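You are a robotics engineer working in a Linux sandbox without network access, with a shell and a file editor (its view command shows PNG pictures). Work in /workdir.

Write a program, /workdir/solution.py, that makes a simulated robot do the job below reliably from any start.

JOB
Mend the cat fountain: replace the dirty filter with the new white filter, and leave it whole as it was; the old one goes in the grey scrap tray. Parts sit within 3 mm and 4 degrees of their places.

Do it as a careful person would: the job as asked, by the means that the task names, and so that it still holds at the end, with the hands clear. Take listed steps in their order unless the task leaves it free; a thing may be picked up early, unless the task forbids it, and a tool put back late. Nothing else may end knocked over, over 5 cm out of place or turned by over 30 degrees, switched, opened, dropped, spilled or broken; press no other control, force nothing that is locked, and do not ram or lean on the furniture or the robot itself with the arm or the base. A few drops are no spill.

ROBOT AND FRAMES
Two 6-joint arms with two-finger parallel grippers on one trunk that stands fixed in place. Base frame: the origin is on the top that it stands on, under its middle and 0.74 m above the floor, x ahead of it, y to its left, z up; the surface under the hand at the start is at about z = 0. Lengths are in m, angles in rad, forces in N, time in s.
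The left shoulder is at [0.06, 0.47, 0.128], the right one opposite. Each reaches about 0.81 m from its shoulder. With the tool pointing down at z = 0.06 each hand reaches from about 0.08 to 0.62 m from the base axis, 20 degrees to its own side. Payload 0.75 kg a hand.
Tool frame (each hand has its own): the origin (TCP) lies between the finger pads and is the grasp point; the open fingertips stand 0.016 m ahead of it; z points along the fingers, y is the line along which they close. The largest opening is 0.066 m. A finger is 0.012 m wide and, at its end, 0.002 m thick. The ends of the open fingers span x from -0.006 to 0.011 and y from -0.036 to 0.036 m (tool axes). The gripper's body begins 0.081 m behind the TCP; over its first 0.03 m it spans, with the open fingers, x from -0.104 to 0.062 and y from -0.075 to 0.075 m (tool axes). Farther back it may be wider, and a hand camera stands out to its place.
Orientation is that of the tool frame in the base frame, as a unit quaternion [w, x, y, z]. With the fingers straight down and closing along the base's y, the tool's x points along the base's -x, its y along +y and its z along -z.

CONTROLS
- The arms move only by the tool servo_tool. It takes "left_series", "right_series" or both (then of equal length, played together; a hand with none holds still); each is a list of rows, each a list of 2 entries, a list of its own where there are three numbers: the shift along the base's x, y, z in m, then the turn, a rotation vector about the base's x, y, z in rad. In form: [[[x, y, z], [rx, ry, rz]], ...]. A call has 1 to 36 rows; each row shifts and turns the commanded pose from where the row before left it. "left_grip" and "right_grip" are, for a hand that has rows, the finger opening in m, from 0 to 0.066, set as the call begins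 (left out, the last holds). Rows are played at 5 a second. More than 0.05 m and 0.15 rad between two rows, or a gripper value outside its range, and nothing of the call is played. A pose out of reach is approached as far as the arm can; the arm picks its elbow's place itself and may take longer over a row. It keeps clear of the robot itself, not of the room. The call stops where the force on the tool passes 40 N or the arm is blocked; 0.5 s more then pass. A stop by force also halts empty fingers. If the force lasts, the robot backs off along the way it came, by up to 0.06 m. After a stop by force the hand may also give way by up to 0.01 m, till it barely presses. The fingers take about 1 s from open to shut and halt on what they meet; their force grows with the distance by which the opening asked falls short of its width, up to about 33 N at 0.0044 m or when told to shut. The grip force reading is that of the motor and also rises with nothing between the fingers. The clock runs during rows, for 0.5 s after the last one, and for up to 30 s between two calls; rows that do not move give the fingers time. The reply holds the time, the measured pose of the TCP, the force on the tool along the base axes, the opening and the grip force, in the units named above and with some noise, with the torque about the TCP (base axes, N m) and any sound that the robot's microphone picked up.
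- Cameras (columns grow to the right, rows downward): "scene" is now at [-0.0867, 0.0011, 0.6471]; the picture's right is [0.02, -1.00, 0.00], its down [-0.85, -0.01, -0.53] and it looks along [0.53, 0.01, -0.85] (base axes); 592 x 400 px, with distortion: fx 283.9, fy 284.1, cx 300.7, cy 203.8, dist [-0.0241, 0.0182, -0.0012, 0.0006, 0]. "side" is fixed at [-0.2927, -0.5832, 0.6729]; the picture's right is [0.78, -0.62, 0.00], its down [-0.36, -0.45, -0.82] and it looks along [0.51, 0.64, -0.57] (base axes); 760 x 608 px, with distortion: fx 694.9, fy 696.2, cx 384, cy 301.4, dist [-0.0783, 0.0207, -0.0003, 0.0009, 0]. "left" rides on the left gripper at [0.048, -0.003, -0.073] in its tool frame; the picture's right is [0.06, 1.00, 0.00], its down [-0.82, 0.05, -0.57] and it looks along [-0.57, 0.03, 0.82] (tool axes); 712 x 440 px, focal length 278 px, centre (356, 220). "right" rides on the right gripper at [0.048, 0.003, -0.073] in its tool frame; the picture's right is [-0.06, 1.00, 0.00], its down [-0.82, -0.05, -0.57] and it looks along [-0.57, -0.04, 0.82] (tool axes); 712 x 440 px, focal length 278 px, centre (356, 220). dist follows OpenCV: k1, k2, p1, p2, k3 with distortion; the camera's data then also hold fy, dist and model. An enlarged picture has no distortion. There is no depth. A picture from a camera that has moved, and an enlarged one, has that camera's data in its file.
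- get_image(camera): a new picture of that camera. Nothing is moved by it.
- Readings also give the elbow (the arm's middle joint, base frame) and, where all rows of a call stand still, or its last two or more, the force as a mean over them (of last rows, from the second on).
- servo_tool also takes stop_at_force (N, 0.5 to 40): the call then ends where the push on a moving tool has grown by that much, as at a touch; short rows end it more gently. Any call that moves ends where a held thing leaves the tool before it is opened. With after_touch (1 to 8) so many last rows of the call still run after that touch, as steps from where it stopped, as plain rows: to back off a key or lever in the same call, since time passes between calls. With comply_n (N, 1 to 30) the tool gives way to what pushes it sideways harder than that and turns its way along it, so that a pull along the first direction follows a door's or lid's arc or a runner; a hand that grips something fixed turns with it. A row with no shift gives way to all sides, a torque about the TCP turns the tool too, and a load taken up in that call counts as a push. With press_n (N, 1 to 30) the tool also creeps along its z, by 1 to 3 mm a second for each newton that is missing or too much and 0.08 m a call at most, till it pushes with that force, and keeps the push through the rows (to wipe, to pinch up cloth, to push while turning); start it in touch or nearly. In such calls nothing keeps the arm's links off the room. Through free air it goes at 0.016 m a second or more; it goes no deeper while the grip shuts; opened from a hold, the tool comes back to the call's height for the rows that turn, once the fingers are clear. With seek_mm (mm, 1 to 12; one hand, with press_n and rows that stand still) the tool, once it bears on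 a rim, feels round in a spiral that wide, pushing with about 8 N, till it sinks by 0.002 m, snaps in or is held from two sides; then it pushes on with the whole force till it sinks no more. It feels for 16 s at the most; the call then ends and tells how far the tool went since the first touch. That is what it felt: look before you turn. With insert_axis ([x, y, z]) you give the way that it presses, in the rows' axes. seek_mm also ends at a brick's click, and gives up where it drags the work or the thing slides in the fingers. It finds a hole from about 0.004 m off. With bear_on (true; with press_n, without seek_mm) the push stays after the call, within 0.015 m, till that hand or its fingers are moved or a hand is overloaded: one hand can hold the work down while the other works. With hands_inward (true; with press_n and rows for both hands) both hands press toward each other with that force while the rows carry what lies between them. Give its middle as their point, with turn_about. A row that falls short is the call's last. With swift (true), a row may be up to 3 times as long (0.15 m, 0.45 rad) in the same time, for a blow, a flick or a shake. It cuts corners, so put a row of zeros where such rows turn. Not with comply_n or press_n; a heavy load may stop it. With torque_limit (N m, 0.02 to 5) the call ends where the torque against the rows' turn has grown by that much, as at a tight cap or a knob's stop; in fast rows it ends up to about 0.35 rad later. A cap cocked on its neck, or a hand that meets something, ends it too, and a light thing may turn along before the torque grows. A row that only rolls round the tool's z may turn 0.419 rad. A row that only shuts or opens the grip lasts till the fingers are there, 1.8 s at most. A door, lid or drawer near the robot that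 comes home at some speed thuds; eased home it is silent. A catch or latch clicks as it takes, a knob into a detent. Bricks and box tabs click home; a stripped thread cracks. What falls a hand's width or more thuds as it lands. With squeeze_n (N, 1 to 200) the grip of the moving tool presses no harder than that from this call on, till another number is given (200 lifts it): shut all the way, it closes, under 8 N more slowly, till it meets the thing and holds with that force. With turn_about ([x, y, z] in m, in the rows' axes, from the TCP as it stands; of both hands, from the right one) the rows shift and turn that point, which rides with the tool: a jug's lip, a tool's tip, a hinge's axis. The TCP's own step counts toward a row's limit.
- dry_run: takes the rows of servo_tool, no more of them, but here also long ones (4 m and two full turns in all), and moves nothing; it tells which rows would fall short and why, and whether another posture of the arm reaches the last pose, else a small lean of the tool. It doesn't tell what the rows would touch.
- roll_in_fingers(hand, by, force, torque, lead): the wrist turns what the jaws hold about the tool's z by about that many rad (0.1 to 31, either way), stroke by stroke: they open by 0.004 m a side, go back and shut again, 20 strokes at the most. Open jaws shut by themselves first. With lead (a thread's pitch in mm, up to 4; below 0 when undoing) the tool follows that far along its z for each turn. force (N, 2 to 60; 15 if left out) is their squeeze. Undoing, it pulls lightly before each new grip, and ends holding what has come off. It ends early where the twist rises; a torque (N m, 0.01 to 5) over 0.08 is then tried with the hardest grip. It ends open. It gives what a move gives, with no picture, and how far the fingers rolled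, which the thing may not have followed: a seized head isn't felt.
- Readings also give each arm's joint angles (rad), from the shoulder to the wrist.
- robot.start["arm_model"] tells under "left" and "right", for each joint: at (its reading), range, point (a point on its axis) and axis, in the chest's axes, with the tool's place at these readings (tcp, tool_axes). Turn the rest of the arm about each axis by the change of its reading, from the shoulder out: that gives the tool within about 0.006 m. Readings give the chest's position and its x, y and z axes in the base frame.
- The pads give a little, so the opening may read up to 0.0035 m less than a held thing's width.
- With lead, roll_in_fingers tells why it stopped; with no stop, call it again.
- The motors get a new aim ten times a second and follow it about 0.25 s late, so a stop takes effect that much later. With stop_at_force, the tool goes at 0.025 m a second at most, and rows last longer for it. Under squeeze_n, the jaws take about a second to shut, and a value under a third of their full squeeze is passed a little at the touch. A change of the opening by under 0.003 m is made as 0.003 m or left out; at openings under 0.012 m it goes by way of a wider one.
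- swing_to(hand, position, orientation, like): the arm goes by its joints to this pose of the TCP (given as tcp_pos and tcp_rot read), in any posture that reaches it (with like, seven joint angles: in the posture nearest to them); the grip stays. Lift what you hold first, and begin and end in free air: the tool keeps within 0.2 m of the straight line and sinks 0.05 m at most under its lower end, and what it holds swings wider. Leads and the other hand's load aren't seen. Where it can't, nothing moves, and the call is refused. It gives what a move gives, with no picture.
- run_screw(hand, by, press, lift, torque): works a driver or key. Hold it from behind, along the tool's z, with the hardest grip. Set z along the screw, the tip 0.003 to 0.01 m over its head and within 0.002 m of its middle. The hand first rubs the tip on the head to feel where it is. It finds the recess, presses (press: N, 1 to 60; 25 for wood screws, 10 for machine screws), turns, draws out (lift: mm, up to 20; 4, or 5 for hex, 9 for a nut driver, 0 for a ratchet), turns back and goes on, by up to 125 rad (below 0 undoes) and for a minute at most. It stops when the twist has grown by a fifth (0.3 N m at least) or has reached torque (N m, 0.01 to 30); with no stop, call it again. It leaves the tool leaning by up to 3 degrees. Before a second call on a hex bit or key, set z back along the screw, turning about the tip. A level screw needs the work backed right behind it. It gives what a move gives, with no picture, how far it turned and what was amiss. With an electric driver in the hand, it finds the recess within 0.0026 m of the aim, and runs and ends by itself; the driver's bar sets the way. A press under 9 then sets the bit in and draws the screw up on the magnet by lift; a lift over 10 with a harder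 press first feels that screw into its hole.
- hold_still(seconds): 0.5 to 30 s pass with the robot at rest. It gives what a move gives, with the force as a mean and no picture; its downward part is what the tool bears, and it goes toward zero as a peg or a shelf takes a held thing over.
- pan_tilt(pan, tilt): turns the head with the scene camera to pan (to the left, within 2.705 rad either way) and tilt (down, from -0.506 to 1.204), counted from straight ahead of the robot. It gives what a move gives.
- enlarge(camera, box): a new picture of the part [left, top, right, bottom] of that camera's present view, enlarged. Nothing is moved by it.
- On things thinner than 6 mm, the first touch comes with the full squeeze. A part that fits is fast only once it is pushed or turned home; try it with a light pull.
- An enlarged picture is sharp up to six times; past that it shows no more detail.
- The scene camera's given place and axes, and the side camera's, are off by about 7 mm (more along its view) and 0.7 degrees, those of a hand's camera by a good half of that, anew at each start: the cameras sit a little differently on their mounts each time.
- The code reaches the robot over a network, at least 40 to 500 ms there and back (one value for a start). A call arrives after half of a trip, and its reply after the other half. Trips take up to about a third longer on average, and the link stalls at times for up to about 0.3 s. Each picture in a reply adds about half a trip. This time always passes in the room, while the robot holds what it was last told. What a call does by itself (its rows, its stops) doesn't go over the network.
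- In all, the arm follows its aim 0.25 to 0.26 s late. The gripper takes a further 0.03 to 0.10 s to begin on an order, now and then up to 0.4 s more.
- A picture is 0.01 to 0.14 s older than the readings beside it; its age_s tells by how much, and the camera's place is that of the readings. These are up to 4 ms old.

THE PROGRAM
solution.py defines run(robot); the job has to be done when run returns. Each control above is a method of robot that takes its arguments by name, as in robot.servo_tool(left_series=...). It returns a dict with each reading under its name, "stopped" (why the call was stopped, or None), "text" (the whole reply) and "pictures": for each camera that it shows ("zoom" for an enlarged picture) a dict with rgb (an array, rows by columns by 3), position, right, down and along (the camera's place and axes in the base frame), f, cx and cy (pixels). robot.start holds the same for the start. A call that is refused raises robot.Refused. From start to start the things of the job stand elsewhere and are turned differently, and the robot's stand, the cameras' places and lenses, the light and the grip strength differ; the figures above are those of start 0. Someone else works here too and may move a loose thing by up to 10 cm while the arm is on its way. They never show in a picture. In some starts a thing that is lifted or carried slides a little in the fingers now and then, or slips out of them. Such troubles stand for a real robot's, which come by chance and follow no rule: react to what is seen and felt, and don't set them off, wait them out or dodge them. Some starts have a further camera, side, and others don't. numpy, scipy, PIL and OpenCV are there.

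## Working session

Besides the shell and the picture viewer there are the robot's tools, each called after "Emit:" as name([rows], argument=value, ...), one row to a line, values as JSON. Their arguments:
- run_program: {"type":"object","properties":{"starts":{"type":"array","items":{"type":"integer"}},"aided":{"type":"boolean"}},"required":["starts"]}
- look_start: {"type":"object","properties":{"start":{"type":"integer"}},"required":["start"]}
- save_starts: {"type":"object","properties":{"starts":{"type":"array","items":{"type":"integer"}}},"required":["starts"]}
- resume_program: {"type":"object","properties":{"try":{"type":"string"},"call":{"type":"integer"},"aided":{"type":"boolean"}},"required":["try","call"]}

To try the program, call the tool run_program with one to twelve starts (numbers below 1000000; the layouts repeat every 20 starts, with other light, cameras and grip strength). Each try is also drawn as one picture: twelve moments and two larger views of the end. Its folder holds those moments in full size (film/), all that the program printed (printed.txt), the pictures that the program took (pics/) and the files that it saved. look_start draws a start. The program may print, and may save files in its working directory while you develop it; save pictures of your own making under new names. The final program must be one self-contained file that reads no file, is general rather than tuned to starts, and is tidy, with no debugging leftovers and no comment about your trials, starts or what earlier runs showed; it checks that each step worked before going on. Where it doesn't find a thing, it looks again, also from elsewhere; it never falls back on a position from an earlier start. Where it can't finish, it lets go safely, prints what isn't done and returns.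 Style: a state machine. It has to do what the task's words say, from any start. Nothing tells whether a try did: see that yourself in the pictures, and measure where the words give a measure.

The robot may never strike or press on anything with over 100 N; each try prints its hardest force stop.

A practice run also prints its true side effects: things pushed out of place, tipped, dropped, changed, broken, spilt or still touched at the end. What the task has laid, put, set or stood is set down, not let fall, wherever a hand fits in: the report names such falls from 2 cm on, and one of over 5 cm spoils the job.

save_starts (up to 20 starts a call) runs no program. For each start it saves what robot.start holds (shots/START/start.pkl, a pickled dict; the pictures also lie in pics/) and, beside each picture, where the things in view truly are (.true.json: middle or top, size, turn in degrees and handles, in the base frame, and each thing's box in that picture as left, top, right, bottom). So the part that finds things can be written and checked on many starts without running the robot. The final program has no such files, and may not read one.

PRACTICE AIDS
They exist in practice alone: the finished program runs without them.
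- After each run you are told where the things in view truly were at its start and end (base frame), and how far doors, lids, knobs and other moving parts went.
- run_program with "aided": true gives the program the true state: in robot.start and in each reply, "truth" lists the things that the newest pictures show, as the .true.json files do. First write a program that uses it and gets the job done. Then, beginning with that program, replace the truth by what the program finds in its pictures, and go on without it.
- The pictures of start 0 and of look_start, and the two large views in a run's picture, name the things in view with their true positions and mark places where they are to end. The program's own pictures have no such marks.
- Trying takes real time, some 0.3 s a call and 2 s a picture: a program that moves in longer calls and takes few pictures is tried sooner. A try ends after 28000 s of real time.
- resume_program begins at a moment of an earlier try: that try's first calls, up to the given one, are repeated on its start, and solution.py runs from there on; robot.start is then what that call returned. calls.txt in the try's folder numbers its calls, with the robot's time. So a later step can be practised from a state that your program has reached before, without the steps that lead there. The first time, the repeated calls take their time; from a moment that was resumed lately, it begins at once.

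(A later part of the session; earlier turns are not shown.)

View /workdir/pics/a.png

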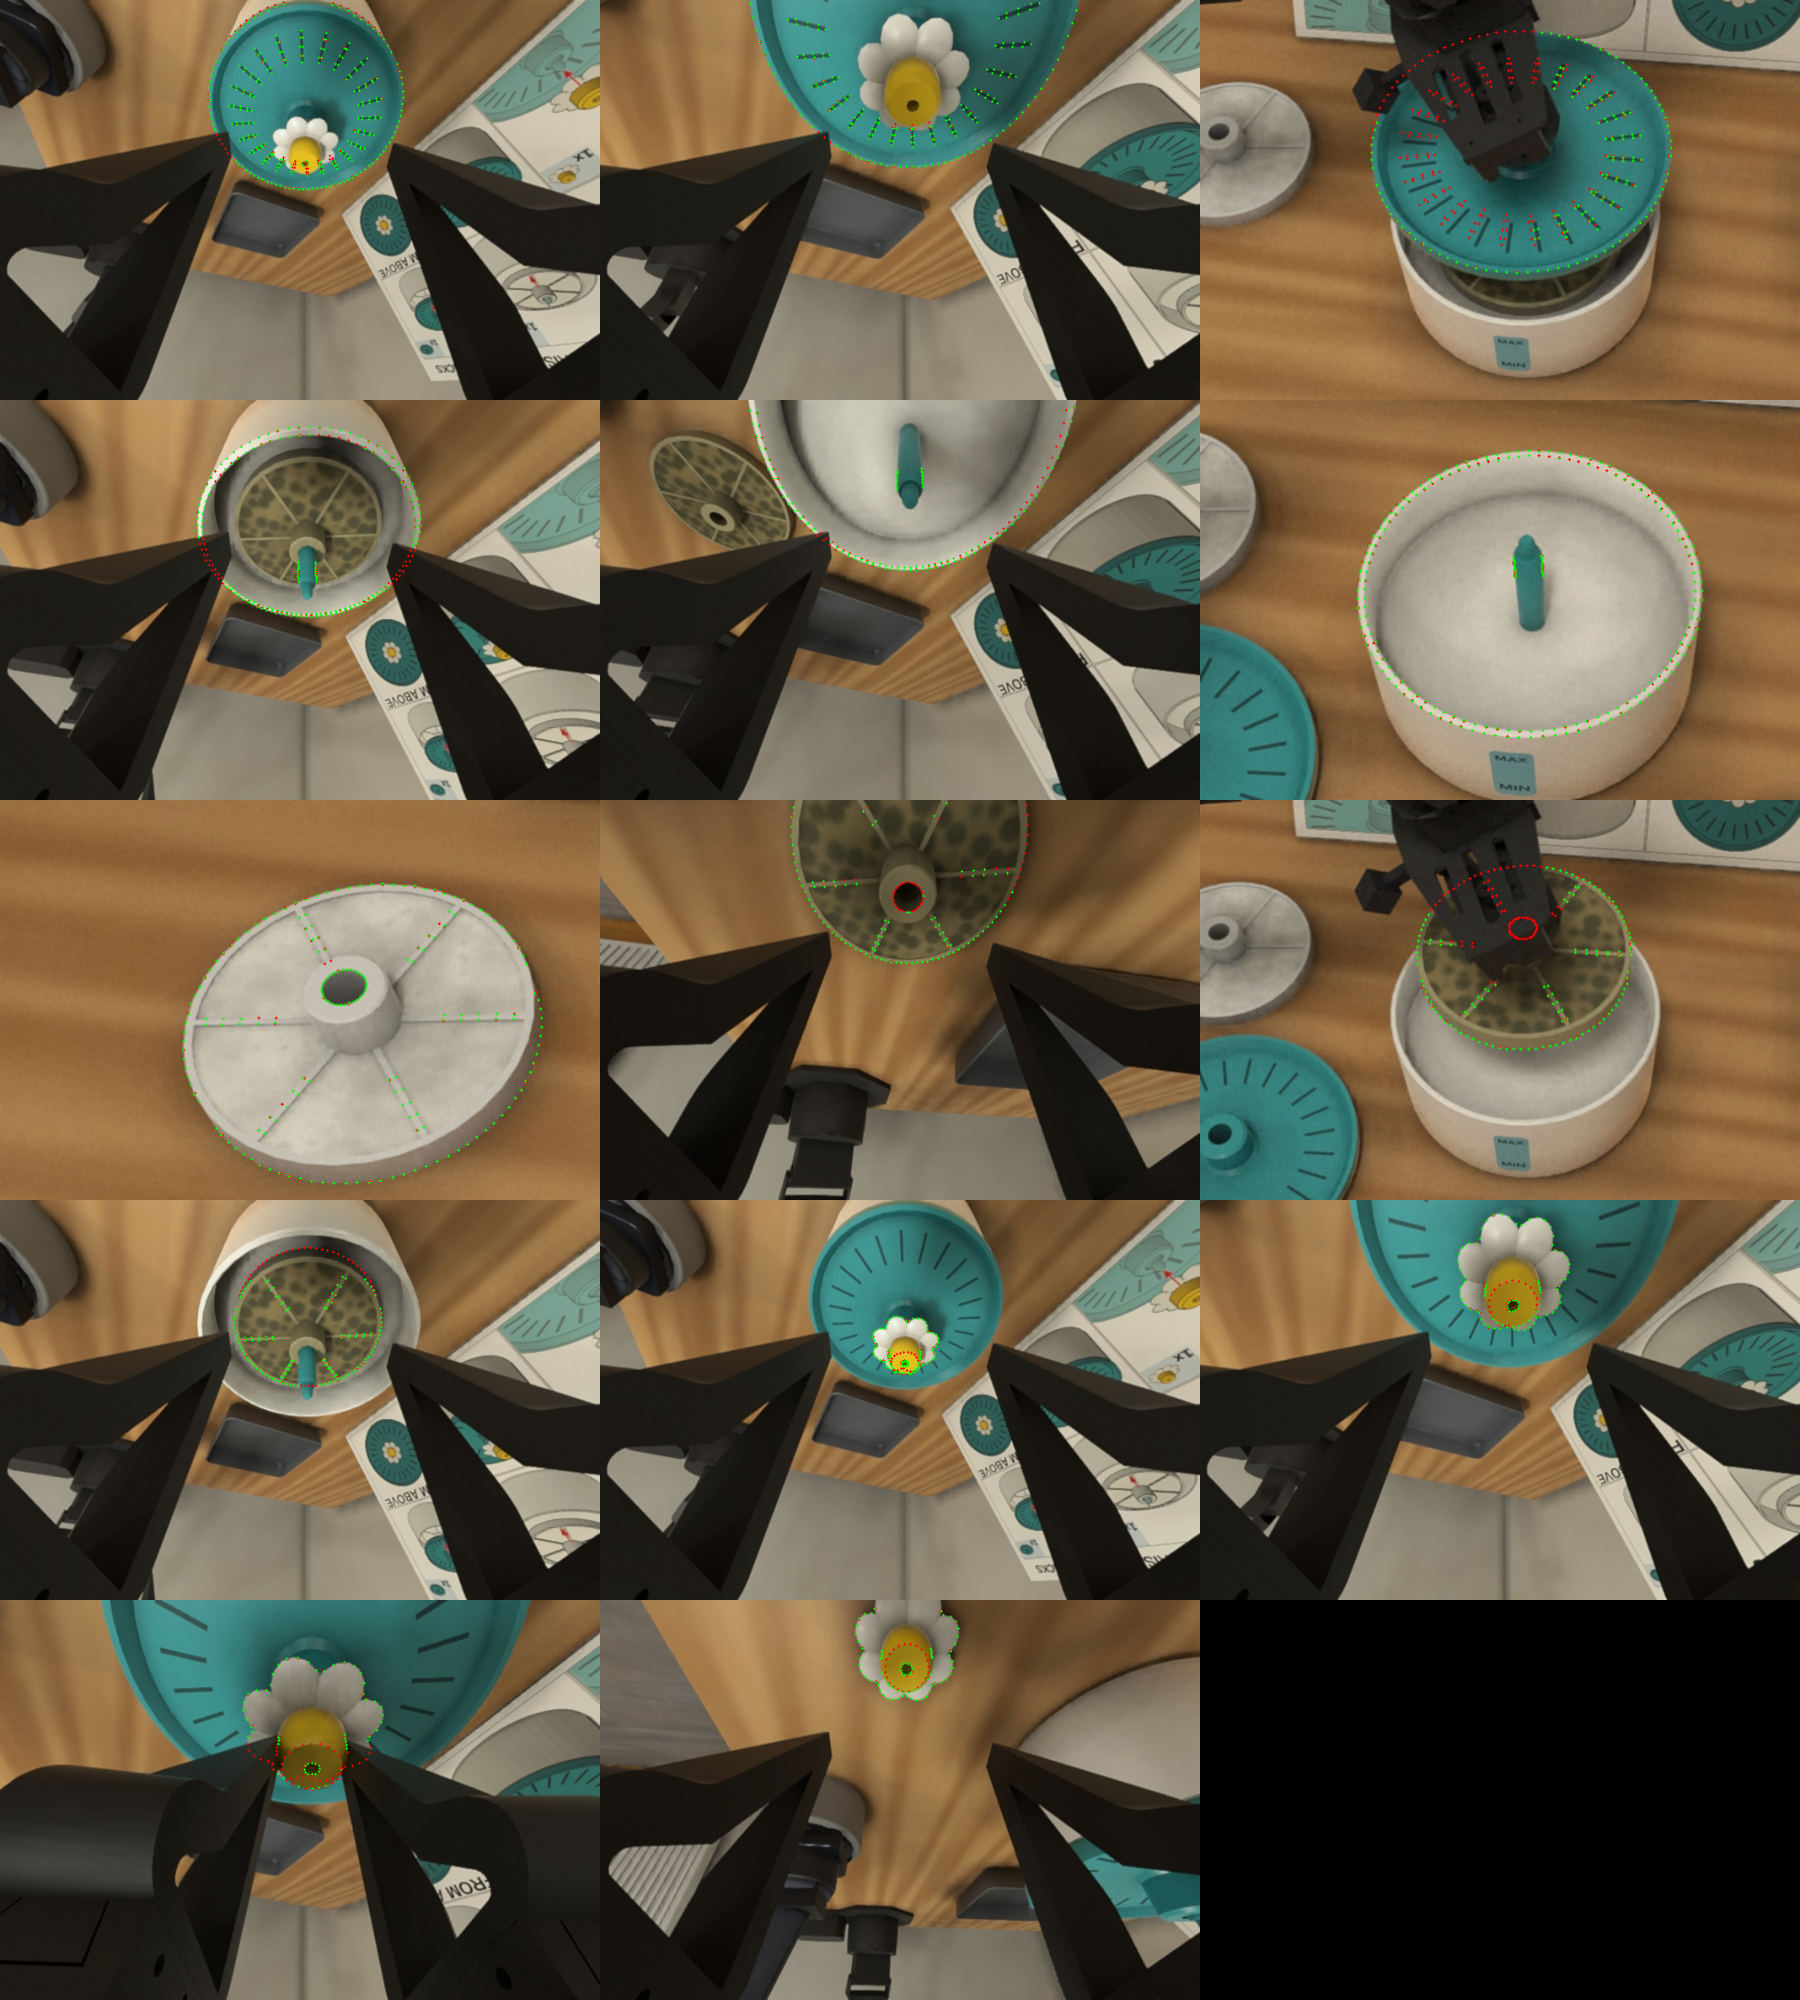

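```bash
cd /workdir; ls; ls src dev runs; cat src/00_head.py src/10_view.py
```

```text
dev
pics
runs
shots
solution.py
src
start0
dev:
an5.py
an5b.py
an5c.py
an7.py
dbg.py
e1.py
e2.py
e3.py
e4.py
e5.py
e6.py
e7.py
e8.py
e9.py
kin.py
lib0.py
models.py
mont.py
out.sh
sheet.py
t1.py
t2.py
vis.py

runs:
002_start6
003_start6
004_start6
005_start6
006_start6
007_start5
007_start6
008_start6
008_start8
009_start5
009_start6
009_start8
010_start12
010_start8
011_start6
012_start6

src:
00_head.py
10_view.py
20_arm.py
"""Mend the cat fountain: swap the dirty filter for the white one and rebuild it."""
import cv2
import numpy as np
from scipy import ndimage
from scipy.spatial.transform import Rotation

UP = np.array([0.0, 0.0, 1.0])
ZERO = np.zeros(3)


def turn(vector):
    return Rotation.from_rotvec(vector).as_matrix()


def turn_vector(matrix):
    return Rotation.from_matrix(matrix).as_rotvec()


def unit(v):
    return v / np.linalg.norm(v)


def flat(v):
    return np.array([v[0], v[1], 0.0])


def at_height(v, z):
    return np.array([v[0], v[1], z])


def turn_between(a, b):
    """The smallest rotation that takes direction a to direction b."""
    axis = np.cross(a, b)
    size = np.linalg.norm(axis)
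    return np.eye(3) if size < 1e-9 else turn(axis / size * np.arctan2(size, a @ b))


def wrap(angle, period=2 * np.pi):
    return (angle + period / 2) % period - period / 2


def tool_axes(heading, lean, roll=0.0):
    """Fingers down, tipped by lean towards heading, then rolled about themselves."""
    return turn(UP * heading) @ turn([0, -lean, 0]) @ np.diag([-1.0, 1.0, -1.0]) @ turn(UP * roll)


class View:
    """A picture with its camera."""

    def __init__(self, picture):
        self.rgb = cv2.GaussianBlur(picture["rgb"].astype(np.float32), (0, 0), 0.6)
        self.size = np.array(self.rgb.shape[1::-1])
        self.position = np.array(picture["position"], float)
        axes = np.array([picture["right"], picture["down"], picture["along"]], float)
        self.axes = Rotation.from_matrix(axes).as_matrix()
        self.focal = np.array([picture["f"], picture.get("fy", picture["f"])])
        self.centre = np.array([picture["cx"], picture["cy"]]) - 0.5
        self.distortion = np.array(picture.get("dist", np.zeros(5)), float)
        self._channels = {}

    def project(self, points):
        local = (np.asarray(points) - self.position) @ self.axes.T
        xy = local[..., :2] / np.maximum(local[..., 2:], 1e-3)
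        return (xy + self._distort(xy)) * self.focal + self.centre

    def _distort(self, xy):
        k1, k2, p1, p2, k3 = self.distortion
        x, y = xy[..., 0], xy[..., 1]
        r2 = np.minimum(x * x + y * y, 4.0)
        radial = r2 * (k1 + r2 * (k2 + r2 * k3))
        return np.stack([x * radial + 2 * p1 * x * y + p2 * (r2 + 2 * x * x),
                         y * radial + 2 * p2 * x * y + p1 * (r2 + 2 * y * y)], -1)

    def on_plane(self, pixels, height):
        """Where the rays through pixels meet a level plane."""
        xy = seen = (np.asarray(pixels, float) - self.centre) / self.focal
        for _ in range(6):
            xy = seen - self._distort(xy)
        rays = np.concatenate([xy, np.ones_like(xy[..., :1])], -1) @ self.axes
        return self.position + rays * (height - self.position[2]) / np.minimum(rays[..., 2:], -1e-3)

    def sees(self, points, margin=2):
        pixels = self.project(points)
        ahead = (np.asarray(points) - self.position) @ self.axes[2] > 0.02
        return ahead & np.all((pixels > margin) & (pixels < self.size - 1 - margin), -1)

    def channel(self, name):
        """A grey picture in which one material stands out."""
        if name not in self._channels:
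            self._channels[name] = CHANNELS[name](*np.moveaxis(self.rgb, -1, 0)).astype(np.float32)
        return self._channels[name]

    def sample(self, name, pixels):
        pixels = np.moveaxis(pixels, -1, 0)[::-1]
        return ndimage.map_coordinates(self.channel(name), pixels, order=1, mode="nearest")


def robot_mask(r, g, b):
    top = np.maximum(np.maximum(r, g), b)
    black = (top < 62) & (top - np.minimum(np.minimum(r, g), b) < 10 + 0.22 * top)
    black = cv2.morphologyEx(black.astype(np.uint8), cv2.MORPH_OPEN, np.ones((7, 7), np.uint8))
    return cv2.dilate(black, np.ones((7, 7), np.uint8))


CHANNELS = {
    "teal": lambda r, g, b: g - r,
    "white": lambda r, g, b: np.minimum(r, b),
    "yellow": lambda r, g, b: g - b,
    "light": lambda r, g, b: (r + g + b) / 3,
    "dark": lambda r, g, b: -(r + g + b) / 3,
    "robot": robot_mask,
}


class Pose:
    """Where a round part is: the middle of its foot, and its axes."""

    def __init__(self, pos, rot=np.eye(3)):
        self.pos, self.rot = np.array(pos, float), rot

    def __call__(self, local):
        return self.pos + np.asarray(local) @ self.rot.T

    def local(self, point):
        return (point - self.pos) @ self.rot

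    def nudged(self, change):
        return Pose(self.pos + change[:3], turn(change[3:]) @ self.rot)

    @property
    def axis(self):
        return self.rot[:, 2]

    @property
    def yaw(self):
        level = turn_between(self.axis, UP) @ self.rot
        return np.arctan2(level[1, 0], level[0, 0])


class Edges:
    """Points on edges of a part, each with the way along the edge and the way out of the material."""

    def __init__(self, channel, points, along, outward, contrast=8.0, reach=np.inf):
        self.channel, self.points, self.along, self.outward = channel, points, along, outward
        self.contrast, self.reach = contrast, reach


def spokes_of(count, phase=0.0):
    angles = phase + np.arange(count) * 2 * np.pi / count
    return np.stack([np.cos(angles), np.sin(angles), 0 * angles], -1)


def circle(channel, radius, height, count, inward=False, **options):
    out = spokes_of(count)
    return Edges(channel, out * radius + UP * height, np.cross(UP, out), -out if inward else out, **options)


def disc_outline(channel, radius, bottom, top, eye, count, **options):
    """A disc's outline: the top edge where the wall faces away from the eye, else the bottom edge."""
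    edges = circle(channel, radius, top, count, **options)
    edges.points[edges.outward @ eye > radius, 2] = bottom
    return edges


def cylinder_sides(channel, radius, bottom, top, eye, count, **options):
    away = np.hypot(eye[0], eye[1])
    spread = np.arccos(min(radius / away, 1.0))
    angles = np.repeat(np.arctan2(eye[1], eye[0]) + np.array([-spread, spread]), count)
    out = np.stack([np.cos(angles), np.sin(angles), 0 * angles], -1)
    heights = np.tile(np.linspace(bottom, top, count), 2)[:, None]
    return Edges(channel, out * radius + UP * heights, np.tile(UP, (2 * count, 1)), out, **options)


def radial_bars(channel, count, radii, half_width, height, **options):
    """Both sides of thin bars that run out from the middle."""
    out = np.repeat(spokes_of(count), 2 * len(radii), 0)
    side = np.cross(UP, out) * np.tile([1, -1], count * len(radii))[:, None]
    middle = out * np.tile(np.repeat(radii, 2), count)[:, None] + UP * height
    return Edges(channel, middle + side * half_width, out, side, **options)


def find_edges(view, pose, edges, span):
    """Search across each predicted edge; gives the points, normals and pixels of those found."""
    points = pose(edges.points)
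    pixels = view.project(points)
    along = view.project(pose(edges.points + 1e-4 * edges.along)) - pixels
    outward = view.project(pose(edges.points + 1e-4 * edges.outward)) - pixels
    normals = along[:, ::-1] * [1, -1] / (np.linalg.norm(along, axis=1, keepdims=True) + 1e-12)
    normals *= np.where(np.sum(normals * outward, 1) < 0, -1, 1)[:, None]
    span = min(span, edges.reach)
    offsets = np.arange(-np.ceil(span) - 1.5, np.ceil(span) + 1.6, 0.5)
    track = pixels[:, None] + offsets[:, None] * normals[:, None]
    profiles = np.array([view.sample(name, track) for name in edges.channel.split()])
    fall, offsets, track = (profiles[..., :-4] - profiles[..., 4:]).max(0), offsets[2:-2], track[:, 2:-2]
    hidden = (view.sample("robot", track) > 0.3) | np.any((track < 2) | (track > view.size - 3), -1)
    score = np.where(hidden, 0, fall) * np.exp(-0.5 * (offsets / span) ** 2)
    rows, best = np.arange(len(points)), 1 + np.argmax(score[:, 1:-1], 1)
    before, peak, after = fall[rows, best - 1], fall[rows, best], fall[rows, best + 1]
    shift = np.clip(0.5 * (before - after) / np.minimum(before - 2 * peak + after, -1e-6), -1.5, 1.5)
    found = pixels + (offsets[best] + 0.5 * shift)[:, None] * normals
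    visible = view.sees(points) & ~hidden[:, len(offsets) // 2]
    good = view.sees(points) & ~hidden[rows, best] & (peak > edges.contrast)
    return edges.points[good], normals[good], found[good], int(visible.sum())


def fit_pose(view, model, pose, spans, tilt_spread=0.06, axis=UP, height=None):
    """Fit a part's pose to its edges, with ever narrower searches.

    The part's axis is drawn towards axis, and its foot towards height = (z, spread) if given.
    The pose comes back with the count and the share of the visible edge points that agree.
    """
    for span in spans:
        found = [find_edges(view, pose, edges, span) for edges in model(pose.local(view.position))]
        points, normals, pixels = (np.concatenate([f[i] for f in found]) for i in range(3))
        scale = max(0.25 * span, 0.6)

        def misses(p):
            return np.sum((view.project(p(points)) - pixels) * normals, 1)

        def priors(p):
            lean = np.cross(axis, p.axis) / tilt_spread
            return np.r_[lean, 0.0 if height is None else (p.pos[2] - height[0]) / height[1]] * 2 * scale

        for _ in range(4):
            miss, prior = misses(pose), priors(pose)
            weight = np.r_[1 / np.sqrt(1 + (miss / scale) ** 2) ** 2, np.ones(4)]
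            error = np.r_[miss, prior]
            moved = [pose.nudged(1e-5 * e) for e in np.eye(6)]
            jac = np.stack([(np.r_[misses(p), priors(p)] - error) / 1e-5 for p in moved], 1) * weight[:, None]
            damping = np.diag([1e4] * 3 + [1e2] * 3) * scale ** 2
            pose = pose.nudged(-np.linalg.solve(jac.T @ jac + damping, jac.T @ (error * weight)))
    pose.support = int(np.sum(np.abs(misses(pose)) < 1.2))
    pose.share = pose.support / max(sum(f[3] for f in found), 1)
    return pose
```

```bash
cd /workdir; cat src/20_arm.py; cat dev/dbg.py dev/models.py
```

```text
class Arm:
    """One arm: its kinematics, and moves that allow for the joints' friction and softness."""

    JOINTS = [0, 1, 3, 4, 5, 6]
    DEAD_BAND = np.array([0.0015, 0.015, 0.005, 0.001, 0.0025, 0.002])
    STIFFNESS = np.array([145.0, 250.0, 400.0, 40.0, 90.0, 20.0])

    def __init__(self, link, name):
        self.link, self.name = link, name
        model = link.robot.start["arm_model"][name]
        chest = np.array(link.state["chest position"])
        self.home = np.array(model["at"])[self.JOINTS]
        self.limits = np.array(model["range"])[self.JOINTS]
        self.points = np.array(model["point"])[self.JOINTS] + chest
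        self.joint_axes = [unit(a) for a in np.array(model["axis"])[self.JOINTS]]
        self.home_pos = np.array(model["tcp"]) + chest
        self.home_rot = Rotation.from_matrix(np.array(model["tool_axes"]).T).as_matrix()
        self.shoulder = self.points[1]
        self.aim = (self.pos, self.rot)
        self.slack_centre = np.zeros(6)

    def reading(self, what):
        return self.link.state[f"{self.name}_{what}"]

    @property
    def pos(self):
        return np.array(self.reading("tcp_pos"))

    @property
    def rot(self):
        return Rotation.from_quat(np.roll(self.reading("tcp_rot"), -1)).as_matrix()

    @property
    def joints(self):
        return self.inverse(self.pos, self.rot, np.array(self.reading("joint angles"))[self.JOINTS])

    def forward(self, q):
        """Tool position, tool axes and Jacobian at joint angles q."""
        rot, shift, axes, points = np.eye(3), ZERO, [], []
        for axis, point, angle in zip(self.joint_axes, self.points, q - self.home):
            axes.append(rot @ axis)
            points.append(rot @ point + shift)
            step = turn(axes[-1] * angle)
            rot, shift = step @ rot, step @ (shift - points[-1]) + points[-1]
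        pos = rot @ self.home_pos + shift
        axes = np.array(axes)
        return pos, rot @ self.home_rot, np.vstack([np.cross(axes, pos - np.array(points)).T, axes.T])

    def inverse(self, pos, rot, q):
        for _ in range(25):
            p, r, jac = self.forward(q)
            error = np.r_[pos - p, turn_vector(rot @ r.T)]
            if np.abs(error).max() < 2e-5:
                break
            q = q + np.clip(np.linalg.solve(jac.T @ jac + 1e-4 * np.eye(6), jac.T @ error), -0.4, 0.4)
        return q

    def heading_to(self, point):
        return np.arctan2(point[1] - self.shoulder[1], point[0] - self.shoulder[0])

    def play(self, aims, **options):
        """Send commanded poses as rows, and learn where in their dead bands the joints slide."""
        before, rows, reply = self.joints, [], None
        for pos, rot in aims:
            shift, spin = pos - self.aim[0], turn_vector(rot @ self.aim[1].T)
            parts = int(max(np.linalg.norm(shift) / 0.048, np.linalg.norm(spin) / 0.145)) + 1
            rows += [[(shift / parts).tolist(), (spin / parts).tolist()]] * parts
            self.aim = (pos, rot)
        for first in range(0, len(rows), 36):
            reply = self.link.call("servo_tool", **{f"{self.name}_series": rows[first:first + 36]}, **options)
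            if reply["stopped"]:
                self.aim = (self.pos, self.rot)
                self.slack_centre = np.zeros(6)
                break
        return reply

    def slack(self):
        """How far each joint's command lies beyond the joint."""
        q = self.joints
        return self.inverse(*self.aim, q) - q

    def move(self, pos, rot=None, step=0.03, rest=2, **options):
        """A straight move of the tool to a pose, as the readings give it."""
        start_pos, start_rot, q = self.pos, self.rot, self.joints
        shift = pos - start_pos
        spin = ZERO if rot is None else turn_vector(rot @ start_rot.T)
        count = int(max(np.linalg.norm(shift) / step, np.linalg.norm(spin) / 0.11)) + 1
        slack, aims, first = self.slack(), [], q
        anchor, sense = q.copy(), np.zeros(6)
        for share in np.arange(1, count + 1) / count:
            q = self.inverse(start_pos + share * shift, turn(share * spin) @ start_rot, q)
            moving = np.abs(q - anchor) > self.RESOLUTION
            sense = np.where(moving, np.sign(q - anchor), sense)
            anchor = np.where(moving, q, anchor)
            slack = np.where(moving, self.slack_centre + sense * self.DEAD_BAND, slack)
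            aims.append(self.forward(q + slack)[:2])
        reply = self.play(aims + aims[-1:] * rest, **options)
        if not reply["stopped"]:
            slid = (self.joints - first) * sense > 2 * self.RESOLUTION
            self.slack_centre = np.where(slid, self.slack() - sense * self.DEAD_BAND, self.slack_centre)
        return reply

    RESOLUTION = np.array([0.0008, 0.0015, 0.0015, 0.003, 0.002, 0.006])

    def push(self, force, rows=3, **options):
        """Add a force to what the tool exerts on something that holds it in place."""
        q = self.inverse(*self.aim, self.joints)
        change = self.forward(q)[2][:3].T @ force / self.STIFFNESS
        return self.play([self.forward(q + change * k / rows)[:2] for k in range(1, rows + 1)], **options)

    def grip(self, opening, **options):
        return self.play([self.aim], **{f"{self.name}_grip": opening}, **options)


class Link:
    """The robot, with its latest readings."""

    def __init__(self, robot):
        self.robot, self.state = robot, dict(robot.start)

    def call(self, control, **arguments):
        reply = getattr(self.robot, control)(**arguments)
        self.state.update(reply)
        return reply


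import pickle
np.set_printoptions(precision=4, suppress=True, linewidth=200)
def truth(link,name):
    for t in link.state.get('truth',[]):
        if t['name']==name: return t
def tstr(link,*names):
    return ' | '.join(f"{t['name'][:7]} {t['centre']} y{t['yaw']:.0f} t{t['tilt']}" for t in link.state.get('truth',[]) if 'centre' in t and any(n in t['name'] for n in names))
DATA=[]
def snap(link,cam,tag,box=None):
    r=link.call('get_image',camera=cam) if box is None else link.call('enlarge',camera=cam,box=[int(x) for x in box])
    p=r['pictures'][cam if box is None else 'zoom']
    DATA.append(dict(tag=tag,cam=cam,pic=p,truth=r.get('truth'),state={k:v for k,v in link.state.items() if k not in('pictures','text','truth')}))
    return p
def dump(): pickle.dump(DATA,open('data.pkl','wb'))
def zoom(link,cam,tag,p,half):
    P=link.robot.start['pictures'].get(cam) if cam in('scene','side') else None
    if P is None: P=snap(link,cam,tag+'_full')
    v=View(P); u=v.project(np.array(p)); H,W=P['rgb'].shape[:2]; hh=half*P['f']/((np.array(p)-v.position)@v.axes[2]); hw=hh*W/H
    return snap(link,cam,tag,[max(0,u[0]-hw),max(0,u[1]-hh),min(W,u[0]+hw),min(H,u[1]+hh)])
DIM=dict(d_top=0.012,d_skirt=0.003,d_floor=0.005,d_r0=0.050,d_r1=0.070,d_w=0.0009,d_hole=0.0075,
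 t_top=0.084,t_in=0.082,t_stem=0.0062,t_tip=0.004,
 f_top=0.012,f_hole=0.0075,f_hub=0.015,f_w=0.001,
 y_knob=0.0135,y_hole=0.002,y_z=0.006,y_a=0.010,y_b=0.0075,y_r=0.018,y_cap=0.011,y_top=0.028)
def m_dish(eye,D=DIM,hole=False):
    e=[disc_outline('teal',0.086,D['d_skirt'],D['d_top'],eye,96,contrast=12),
       radial_bars('dark',24,[0.054,0.060,0.066],D['d_w'],D['d_floor'],reach=4),
       circle('dark',D['d_r0'],D['d_floor'],24,inward=True,reach=4),circle('dark',D['d_r1'],D['d_floor'],24,reach=4)]
    if hole: e.append(circle('dark',D['d_hole'],0.034,24,reach=5))
    return e
def m_tank(eye,D=DIM):
    return [circle('white',0.085,D['t_top'],96,contrast=6),circle('light',D['t_in'],D['t_top'],96,inward=True,contrast=6,reach=4),
            cylinder_sides('teal',D['t_stem'],0.092,0.110,eye,10,contrast=15)]
def m_filter(eye,D=DIM,ch='white',hole=True):
    e=[disc_outline(ch,0.062,0,D['f_top'],eye,96,contrast=6),radial_bars('light',6,np.linspace(0.03,0.055,5),D['f_w'],D['f_top'],reach=3,contrast=4)]
    if hole: e.append(circle('dark',D['f_hole'],0.031,32,reach=8))
    return e
def m_daisy(eye,D=DIM):
    out=np.repeat(spokes_of(8),7,0); side=np.cross(UP,out); a=np.tile(np.radians(np.linspace(-66,66,7)),8)[:,None]
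    P=out*(D['y_r']+D['y_a']*np.cos(a))+side*D['y_b']*np.sin(a)+UP*D['y_z']
    N=out*np.cos(a)/0.01+side*np.sin(a)/0.0075; N/=np.linalg.norm(N,axis=1)[:,None]
    return [Edges('white',P,np.cross(UP,N),N,contrast=10),cylinder_sides('yellow',D['y_knob'],0.012,0.021,eye,6,contrast=15),
            circle('dark',D['y_hole'],D['y_top'],12,reach=5), circle('yellow',D['y_cap'],D['y_top'],24,contrast=30,reach=3)]
```

```bash
cd /workdir; cat dev/e9.py; cat dev/t2.py; cat dev/vis.py dev/sheet.py dev/mont.py dev/out.sh
```

```text
def run(robot):
    link=Link(robot)
    L,Rr=Arm(link,'left'),Arm(link,'right')
    def T(n): return np.array(truth(link,n)['centre'])
    def both(tag,p,half):
        zoom(link,'scene',tag,p,half); zoom(link,'side',tag,p,half*0.8)
    def go(a,p,R=None,n=2,**k):
        for i in range(n):
            a.move(p,R,**k)
            if np.linalg.norm(a.pos-p)<0.0015: break
    def approach(a,p,tag,lean=18):
        R=tool_axes(a.heading_to(p),np.radians(lean)); u=unit(flat(p-a.shoulder))
        a.move(at_height(a.pos,0.22)); a.move(at_height(p-0.07*u,0.22),R)
        a.move(p-0.07*u+UP*0.08,R); snap(link,a.name,tag+'_look')
        go(a,p+UP*0.04,R); snap(link,a.name,tag+'_hover'); zoom(link,a.name,tag+'_hoverz',p,0.045)
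        go(a,p,R,step=0.012); a.grip(0.0); snap(link,a.name,tag+'_grip'); print(tag,a.pos,a.reading('opening'))
    def carry(a,p,tag,lean=18):
        R=tool_axes(a.heading_to(p),np.radians(lean))
        a.move(at_height(a.pos,0.185),step=0.012); snap(link,a.name,tag+'_held'); a.move(at_height(p,0.185),R); a.move(p+UP*0.02,R); go(a,p,R,step=0.008,n=1)
        print('placed',tstr(link,tag)); a.grip(0.066); a.move(a.pos+UP*0.06)
    c=flat(T('fountain tank'))
    both('whole',c+UP*0.08,0.11); both('daisy',c+UP*0.12,0.05); both('white',T('white filter'),0.07)
    zoom(link,'scene','tray',T('grey scrap tray'),0.13)
    approach(L,c+UP*0.148,'daisy')
    u=unit(flat(c-Rr.shoulder)); Ro=tool_axes(Rr.heading_to(c),np.radians(45),np.pi/2)
    p=c-0.057*u+UP*0.11
    Rr.move(p-0.1*u+UP*0.1,Ro); snap(link,'right','holder_look'); Rr.grip(0.0); go(Rr,p+UP*0.02,Ro); snap(link,'right','holder_hover')
    Rr.move(p-UP*0.003,Ro,step=0.006); print(Rr.pos,tstr(link,'dish','tank'))
    for i in range(4):
        Rr.push(-UP*5); print('press',Rr.pos,Rr.reading('force'),tstr(link,'dish','tank'))
    z=L.pos[2]
    for i in range(12):
        L.push(UP*3); print('pull',L.pos,L.reading('force'),Rr.pos,Rr.reading('force'),tstr(link,'dish','tank'))
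        if L.pos[2]>z+0.003: break
    L.move(L.pos+UP*0.03,step=0.008); snap(link,'left','daisy_off'); both('daisy_off',c+UP*0.13,0.05); 
    Rr.move(Rr.pos+UP*0.03,step=0.01); snap(link,'right','daisy_off'); Rr.move(p-0.2*u+UP*0.12,tool_axes(Rr.heading_to(c),np.radians(20))); Rr.grip(0.066)
    print(tstr(link,'dish','tank'))
    carry(L,np.array([0.08,0.15,0.031]),'daisy'); snap(link,'left','daisy_table'); L.move(L.pos+UP*0.12)
    both('nodaisy',c+UP*0.1,0.06)
    approach(L,c+UP*0.118,'dish')
    L.move(at_height(L.pos,0.175),step=0.012); both('dish_above',c+UP*0.09,0.125)
    carry(L,np.array([0.17,0.275,0.037]),'dish'); snap(link,'left','dish_table'); L.move(L.pos+UP*0.1)
    both('dirty',c+UP*0.07,0.1); snap(link,'scene','all')
    approach(L,flat(T('dirty filter'))+UP*0.089,'dirty')
    L.move(at_height(L.pos,0.175),step=0.012); both('dirty_above',c+UP*0.09,0.125); print(tstr(link,'dirty','tank'))
    carry(L,np.array([0.13,-0.07,0.034]),'dirty'); snap(link,'left','dirty_table');
    L.move(at_height(L.pos,0.22)); u=unit(flat(c-L.shoulder)); R=tool_axes(L.heading_to(c),np.radians(18))
    L.move(c-0.07*u+UP*0.2,R); snap(link,'left','empty_look'); L.move(c+UP*0.175,R); snap(link,'left','empty_hover');L.move(c-0.2*u+UP*0.22,R)
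    both('empty',c+UP*0.07,0.1); both('stem',c+UP*0.1,0.04); snap(link,'scene','all')
    dump()
exec(open('dev/vis.py').read()); exec(open('dev/models.py').read())
from scipy.optimize import least_squares
D=load('012_start6')
def init(d,name):
    t=tr(d,name); return Pose([*t['centre'][:2],t['centre'][2]-{'teal dish':0.017,'fountain tank':0.064,'daisy spout':0.014}.get(name,0.0155)],turn(UP*np.radians(t['yaw'])))
def coarse(v,model,p,R=0.03,period=None):
    best=None
    E=model(p.local(v.position))[0]
    g=np.arange(-R,R+1e-6,0.002); off=np.stack(np.meshgrid(g,g,[0]),-1).reshape(-1,1,3)
    a=v.project(p(E.points-0.002*E.outward)+off); b=v.project(p(E.points+0.002*E.outward)+off)
    s=np.clip(np.max([v.sample(c,a)-v.sample(c,b) for c in E.channel.split()],0),-40,40)*(v.sample('robot',b)<0.5)
    return Pose(p.pos+off[np.argmax(s.sum(1)),0],p.rot)
def yawfit(v,model,p,period,k):
    E=model(p.local(v.position))[k]; A=np.linspace(-period/2,period/2,31); sc=[]
    for a in A:
        q=Pose(p.pos,p.rot@turn(UP*a)); sc.append(np.clip(v.sample(E.channel,v.project(q(E.points-0.001*E.outward)))-v.sample(E.channel,v.project(q(E.points+0.0015*E.outward))),-30,30).sum())
    return Pose(p.pos,p.rot@turn(UP*A[np.argmax(sc)]))
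from functools import partial as P_
jobs=[('teal dish',P_(m_dish),i,15,1) for i in (0,1,7,8,12,13,17,22,23,26,27,28,21)]+[('teal dish',P_(m_dish,hole=True),i,15,1) for i in (29,30)]
jobs+=[('fountain tank',m_tank,i,0,0) for i in (31,32,34,35,43,44,45,46)]
jobs+=[('white filter',m_filter,i,60,1) for i in (4,5)]+[('dirty filter',P_(m_filter,ch='yellow teal'),i,60,1) for i in (41,42,39,40)]+[('dirty filter',P_(m_filter,ch='yellow',hole=False),i,60,1) for i in (34,35,31)]
jobs+=[('daisy spout',m_daisy,i,45,0) for i in (2,3,7,8,10,11,19)]
fits=[]
for name,model,i,per,k in jobs:
    v=View(D[i]['pic']); p=coarse(v,model,init(D[i],name))
    if name=='daisy spout': p=yawfit(v,model,p,np.radians(per),k); p=coarse(v,model,p,0.01)
    else: p=fit_pose(v,lambda e:model(e)[:1],p,[12,6,3])
    if per: p=yawfit(v,model,p,np.radians(per),k)
    p=fit_pose(v,model,p,[8,5,4,3,2]); fits.append([v,model,p,name,i])
for it in range(3):
  for pre,nm in (('d_',('teal dish',)),('t_',('fountain tank',)),('f_',('white filter','dirty filter')),('y_',('daisy spout',))):
    keys=[k for k in DIM if k.startswith(pre)]; F=[f for f in fits if f[3] in nm]; obs=[]
    for v,model,p,_,_ in F:
        eye=p.local(v.position); o=[]
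        for E in model(eye):
            pts,n,px,_=find_edges(v,p,E,3); idx=[np.argmin(np.linalg.norm(E.points-x,axis=1)) for x in pts]; o.append((np.array(idx,int),n,px))
        obs.append((eye,o))
    x0=np.array([DIM[k] for k in keys])
    def res(x):
        Dd=dict(DIM); Dd.update(zip(keys,x0+x[:len(keys)]*1e-3)); r=[x[:len(keys)]*0.3]
        for j,((v,model,p,_,_),(eye,o)) in enumerate(zip(F,obs)):
            dx=x[len(keys)+6*j:][:6]; q=p.nudged(dx*[1e-3,1e-3,1e-3,.01,.01,.01]); r.append(dx*0.05); r.append(np.cross(UP,q.axis)/(0.06 if v.focal[0]<300 else 0.01))
            for E,(idx,n,px) in zip(model(eye,D=Dd),o): r.append(np.sum((v.project(q(E.points[idx]))-px)*n,1))
        return np.concatenate(r)
    s=least_squares(res,np.zeros(len(keys)+6*len(F)),loss='cauchy',f_scale=0.7,max_nfev=8)
    DIM.update(zip(keys,x0+s.x[:len(keys)]*1e-3))
    for j,f in enumerate(F): f[2]=fit_pose(f[0],f[1],f[2].nudged(s.x[len(keys)+6*j:][:6]*[1e-3,1e-3,1e-3,.01,.01,.01]),[3,2])
print({k:round(float(v)*1e3,2) for k,v in DIM.items()})
ims=[]
for v,model,p,name,i in fits:
    t=init(D[i],name); print(name[:6],i,D[i]['cam'],((p.pos-t.pos)*1e3).round(1),np.degrees(p.axis[:2]).round(1),'yaw',round(np.degrees(p.yaw),1),tr(D[i],name)['yaw'],p.support,round(p.share,2))
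    if i in (7,8,19,34,42,44,4,27,39,11,45): ims.append(cv2.resize(draw(v,p,model,S=1),(600,400)))
while len(ims)%3: ims.append(ims[0]*0)
cv2.imwrite('pics/a.png',np.vstack([np.hstack(ims[i:i+3]) for i in range(0,len(ims),3)]))
import sys,pickle,glob,json,os
exec(open('/workdir/src/00_head.py').read()); exec(open('/workdir/src/10_view.py').read())
if os.path.exists('/workdir/src/12_parts.py'): exec(open('/workdir/src/12_parts.py').read())
np.set_printoptions(precision=4,suppress=True,linewidth=200)
def load(run): return pickle.load(open(f'/workdir/runs/{run}/data.pkl','rb'))
def tr(d,name):
    for t in d['truth'] or []:
        if t['name']==name: return t
def draw(view,pose,model,im=None,S=2,span=3):
    if im is None: im=cv2.resize(view.rgb.astype(np.uint8)[:,:,::-1].copy(),None,fx=S,fy=S,interpolation=cv2.INTER_CUBIC)
    for e in model(pose.local(view.position)):
        for p in view.project(pose(e.points))[view.sees(pose(e.points))]: cv2.circle(im,tuple(((p+0.5)*S-0.5).round().astype(int)),1,(0,0,255),-1)
        P,n,px,_=find_edges(view,pose,e,span)
        for p in px: cv2.circle(im,tuple(((p+0.5)*S-0.5).round().astype(int)),1,(0,255,0),-1)
    return im
def rectify(view,pose,z,half=0.1,N=800):
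    g=np.linspace(-half,half,N); X,Y=np.meshgrid(g,-g)
    px=view.project(pose(np.stack([X,Y,0*X+z],-1))).astype(np.float32)
    return cv2.remap(view.rgb,px[...,0],px[...,1],cv2.INTER_CUBIC).clip(0,255).astype(np.uint8)[:,:,::-1].copy()
import sys,pickle,cv2,numpy as np
run=sys.argv[1]; D=pickle.load(open(f'runs/{run}/data.pkl','rb'))
if len(sys.argv)==2:
    print(' '.join(f"{i}:{d['tag']}/{d['cam']}" for i,d in enumerate(D))); sys.exit()
cols=int(sys.argv[2]); W=int(sys.argv[3]); ims=[]
for i in map(int,sys.argv[4:]):
    im=D[i]['pic']['rgb'][:,:,::-1]; im=cv2.resize(im,(W,int(im.shape[0]*W/im.shape[1])),interpolation=cv2.INTER_AREA)
    cv2.putText(im,f"{i} {D[i]['tag']}",(5,18),0,0.55,(0,0,255),2); ims.append(im)
rows=[]
for i in range(0,len(ims),cols):
    g=ims[i:i+cols]; H=max(x.shape[0] for x in g)
    g=[np.pad(x,((0,H-x.shape[0]),(0,0),(0,0))) for x in g]
    while len(g)<cols: g.append(np.zeros_like(g[0]))
    rows.append(np.hstack(g))
cv2.imwrite('pics/a.png',np.vstack(rows))
import sys, cv2, numpy as np
# usage: mont.py out cols width files...
out=sys.argv[1]; cols=int(sys.argv[2]); W=int(sys.argv[3])
ims=[]
for f in sys.argv[4:]:
    im=cv2.imread(f); im=cv2.resize(im,(W,int(im.shape[0]*W/im.shape[1])),interpolation=cv2.INTER_AREA)
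    cv2.putText(im,f.split('/')[-1][:-4],(5,18),0,0.55,(0,0,255),2); ims.append(im)
rows=[]
for i in range(0,len(ims),cols):
    g=ims[i:i+cols]; H=max(x.shape[0] for x in g)
    g=[np.pad(x,((0,H-x.shape[0]),(0,0),(0,0))) for x in g]
    while len(g)<cols: g.append(np.zeros_like(g[0]))
    rows.append(np.hstack(g))
cv2.imwrite(out,np.vstack(rows))
#!/bin/bash
# prints printed.txt of the newest tries
n=$(ls /workdir/runs | tail -1 | cut -d_ -f1)
for d in /workdir/runs/${1:-$n}_*; do echo "== $d"; cat $d/printed.txt; done
```

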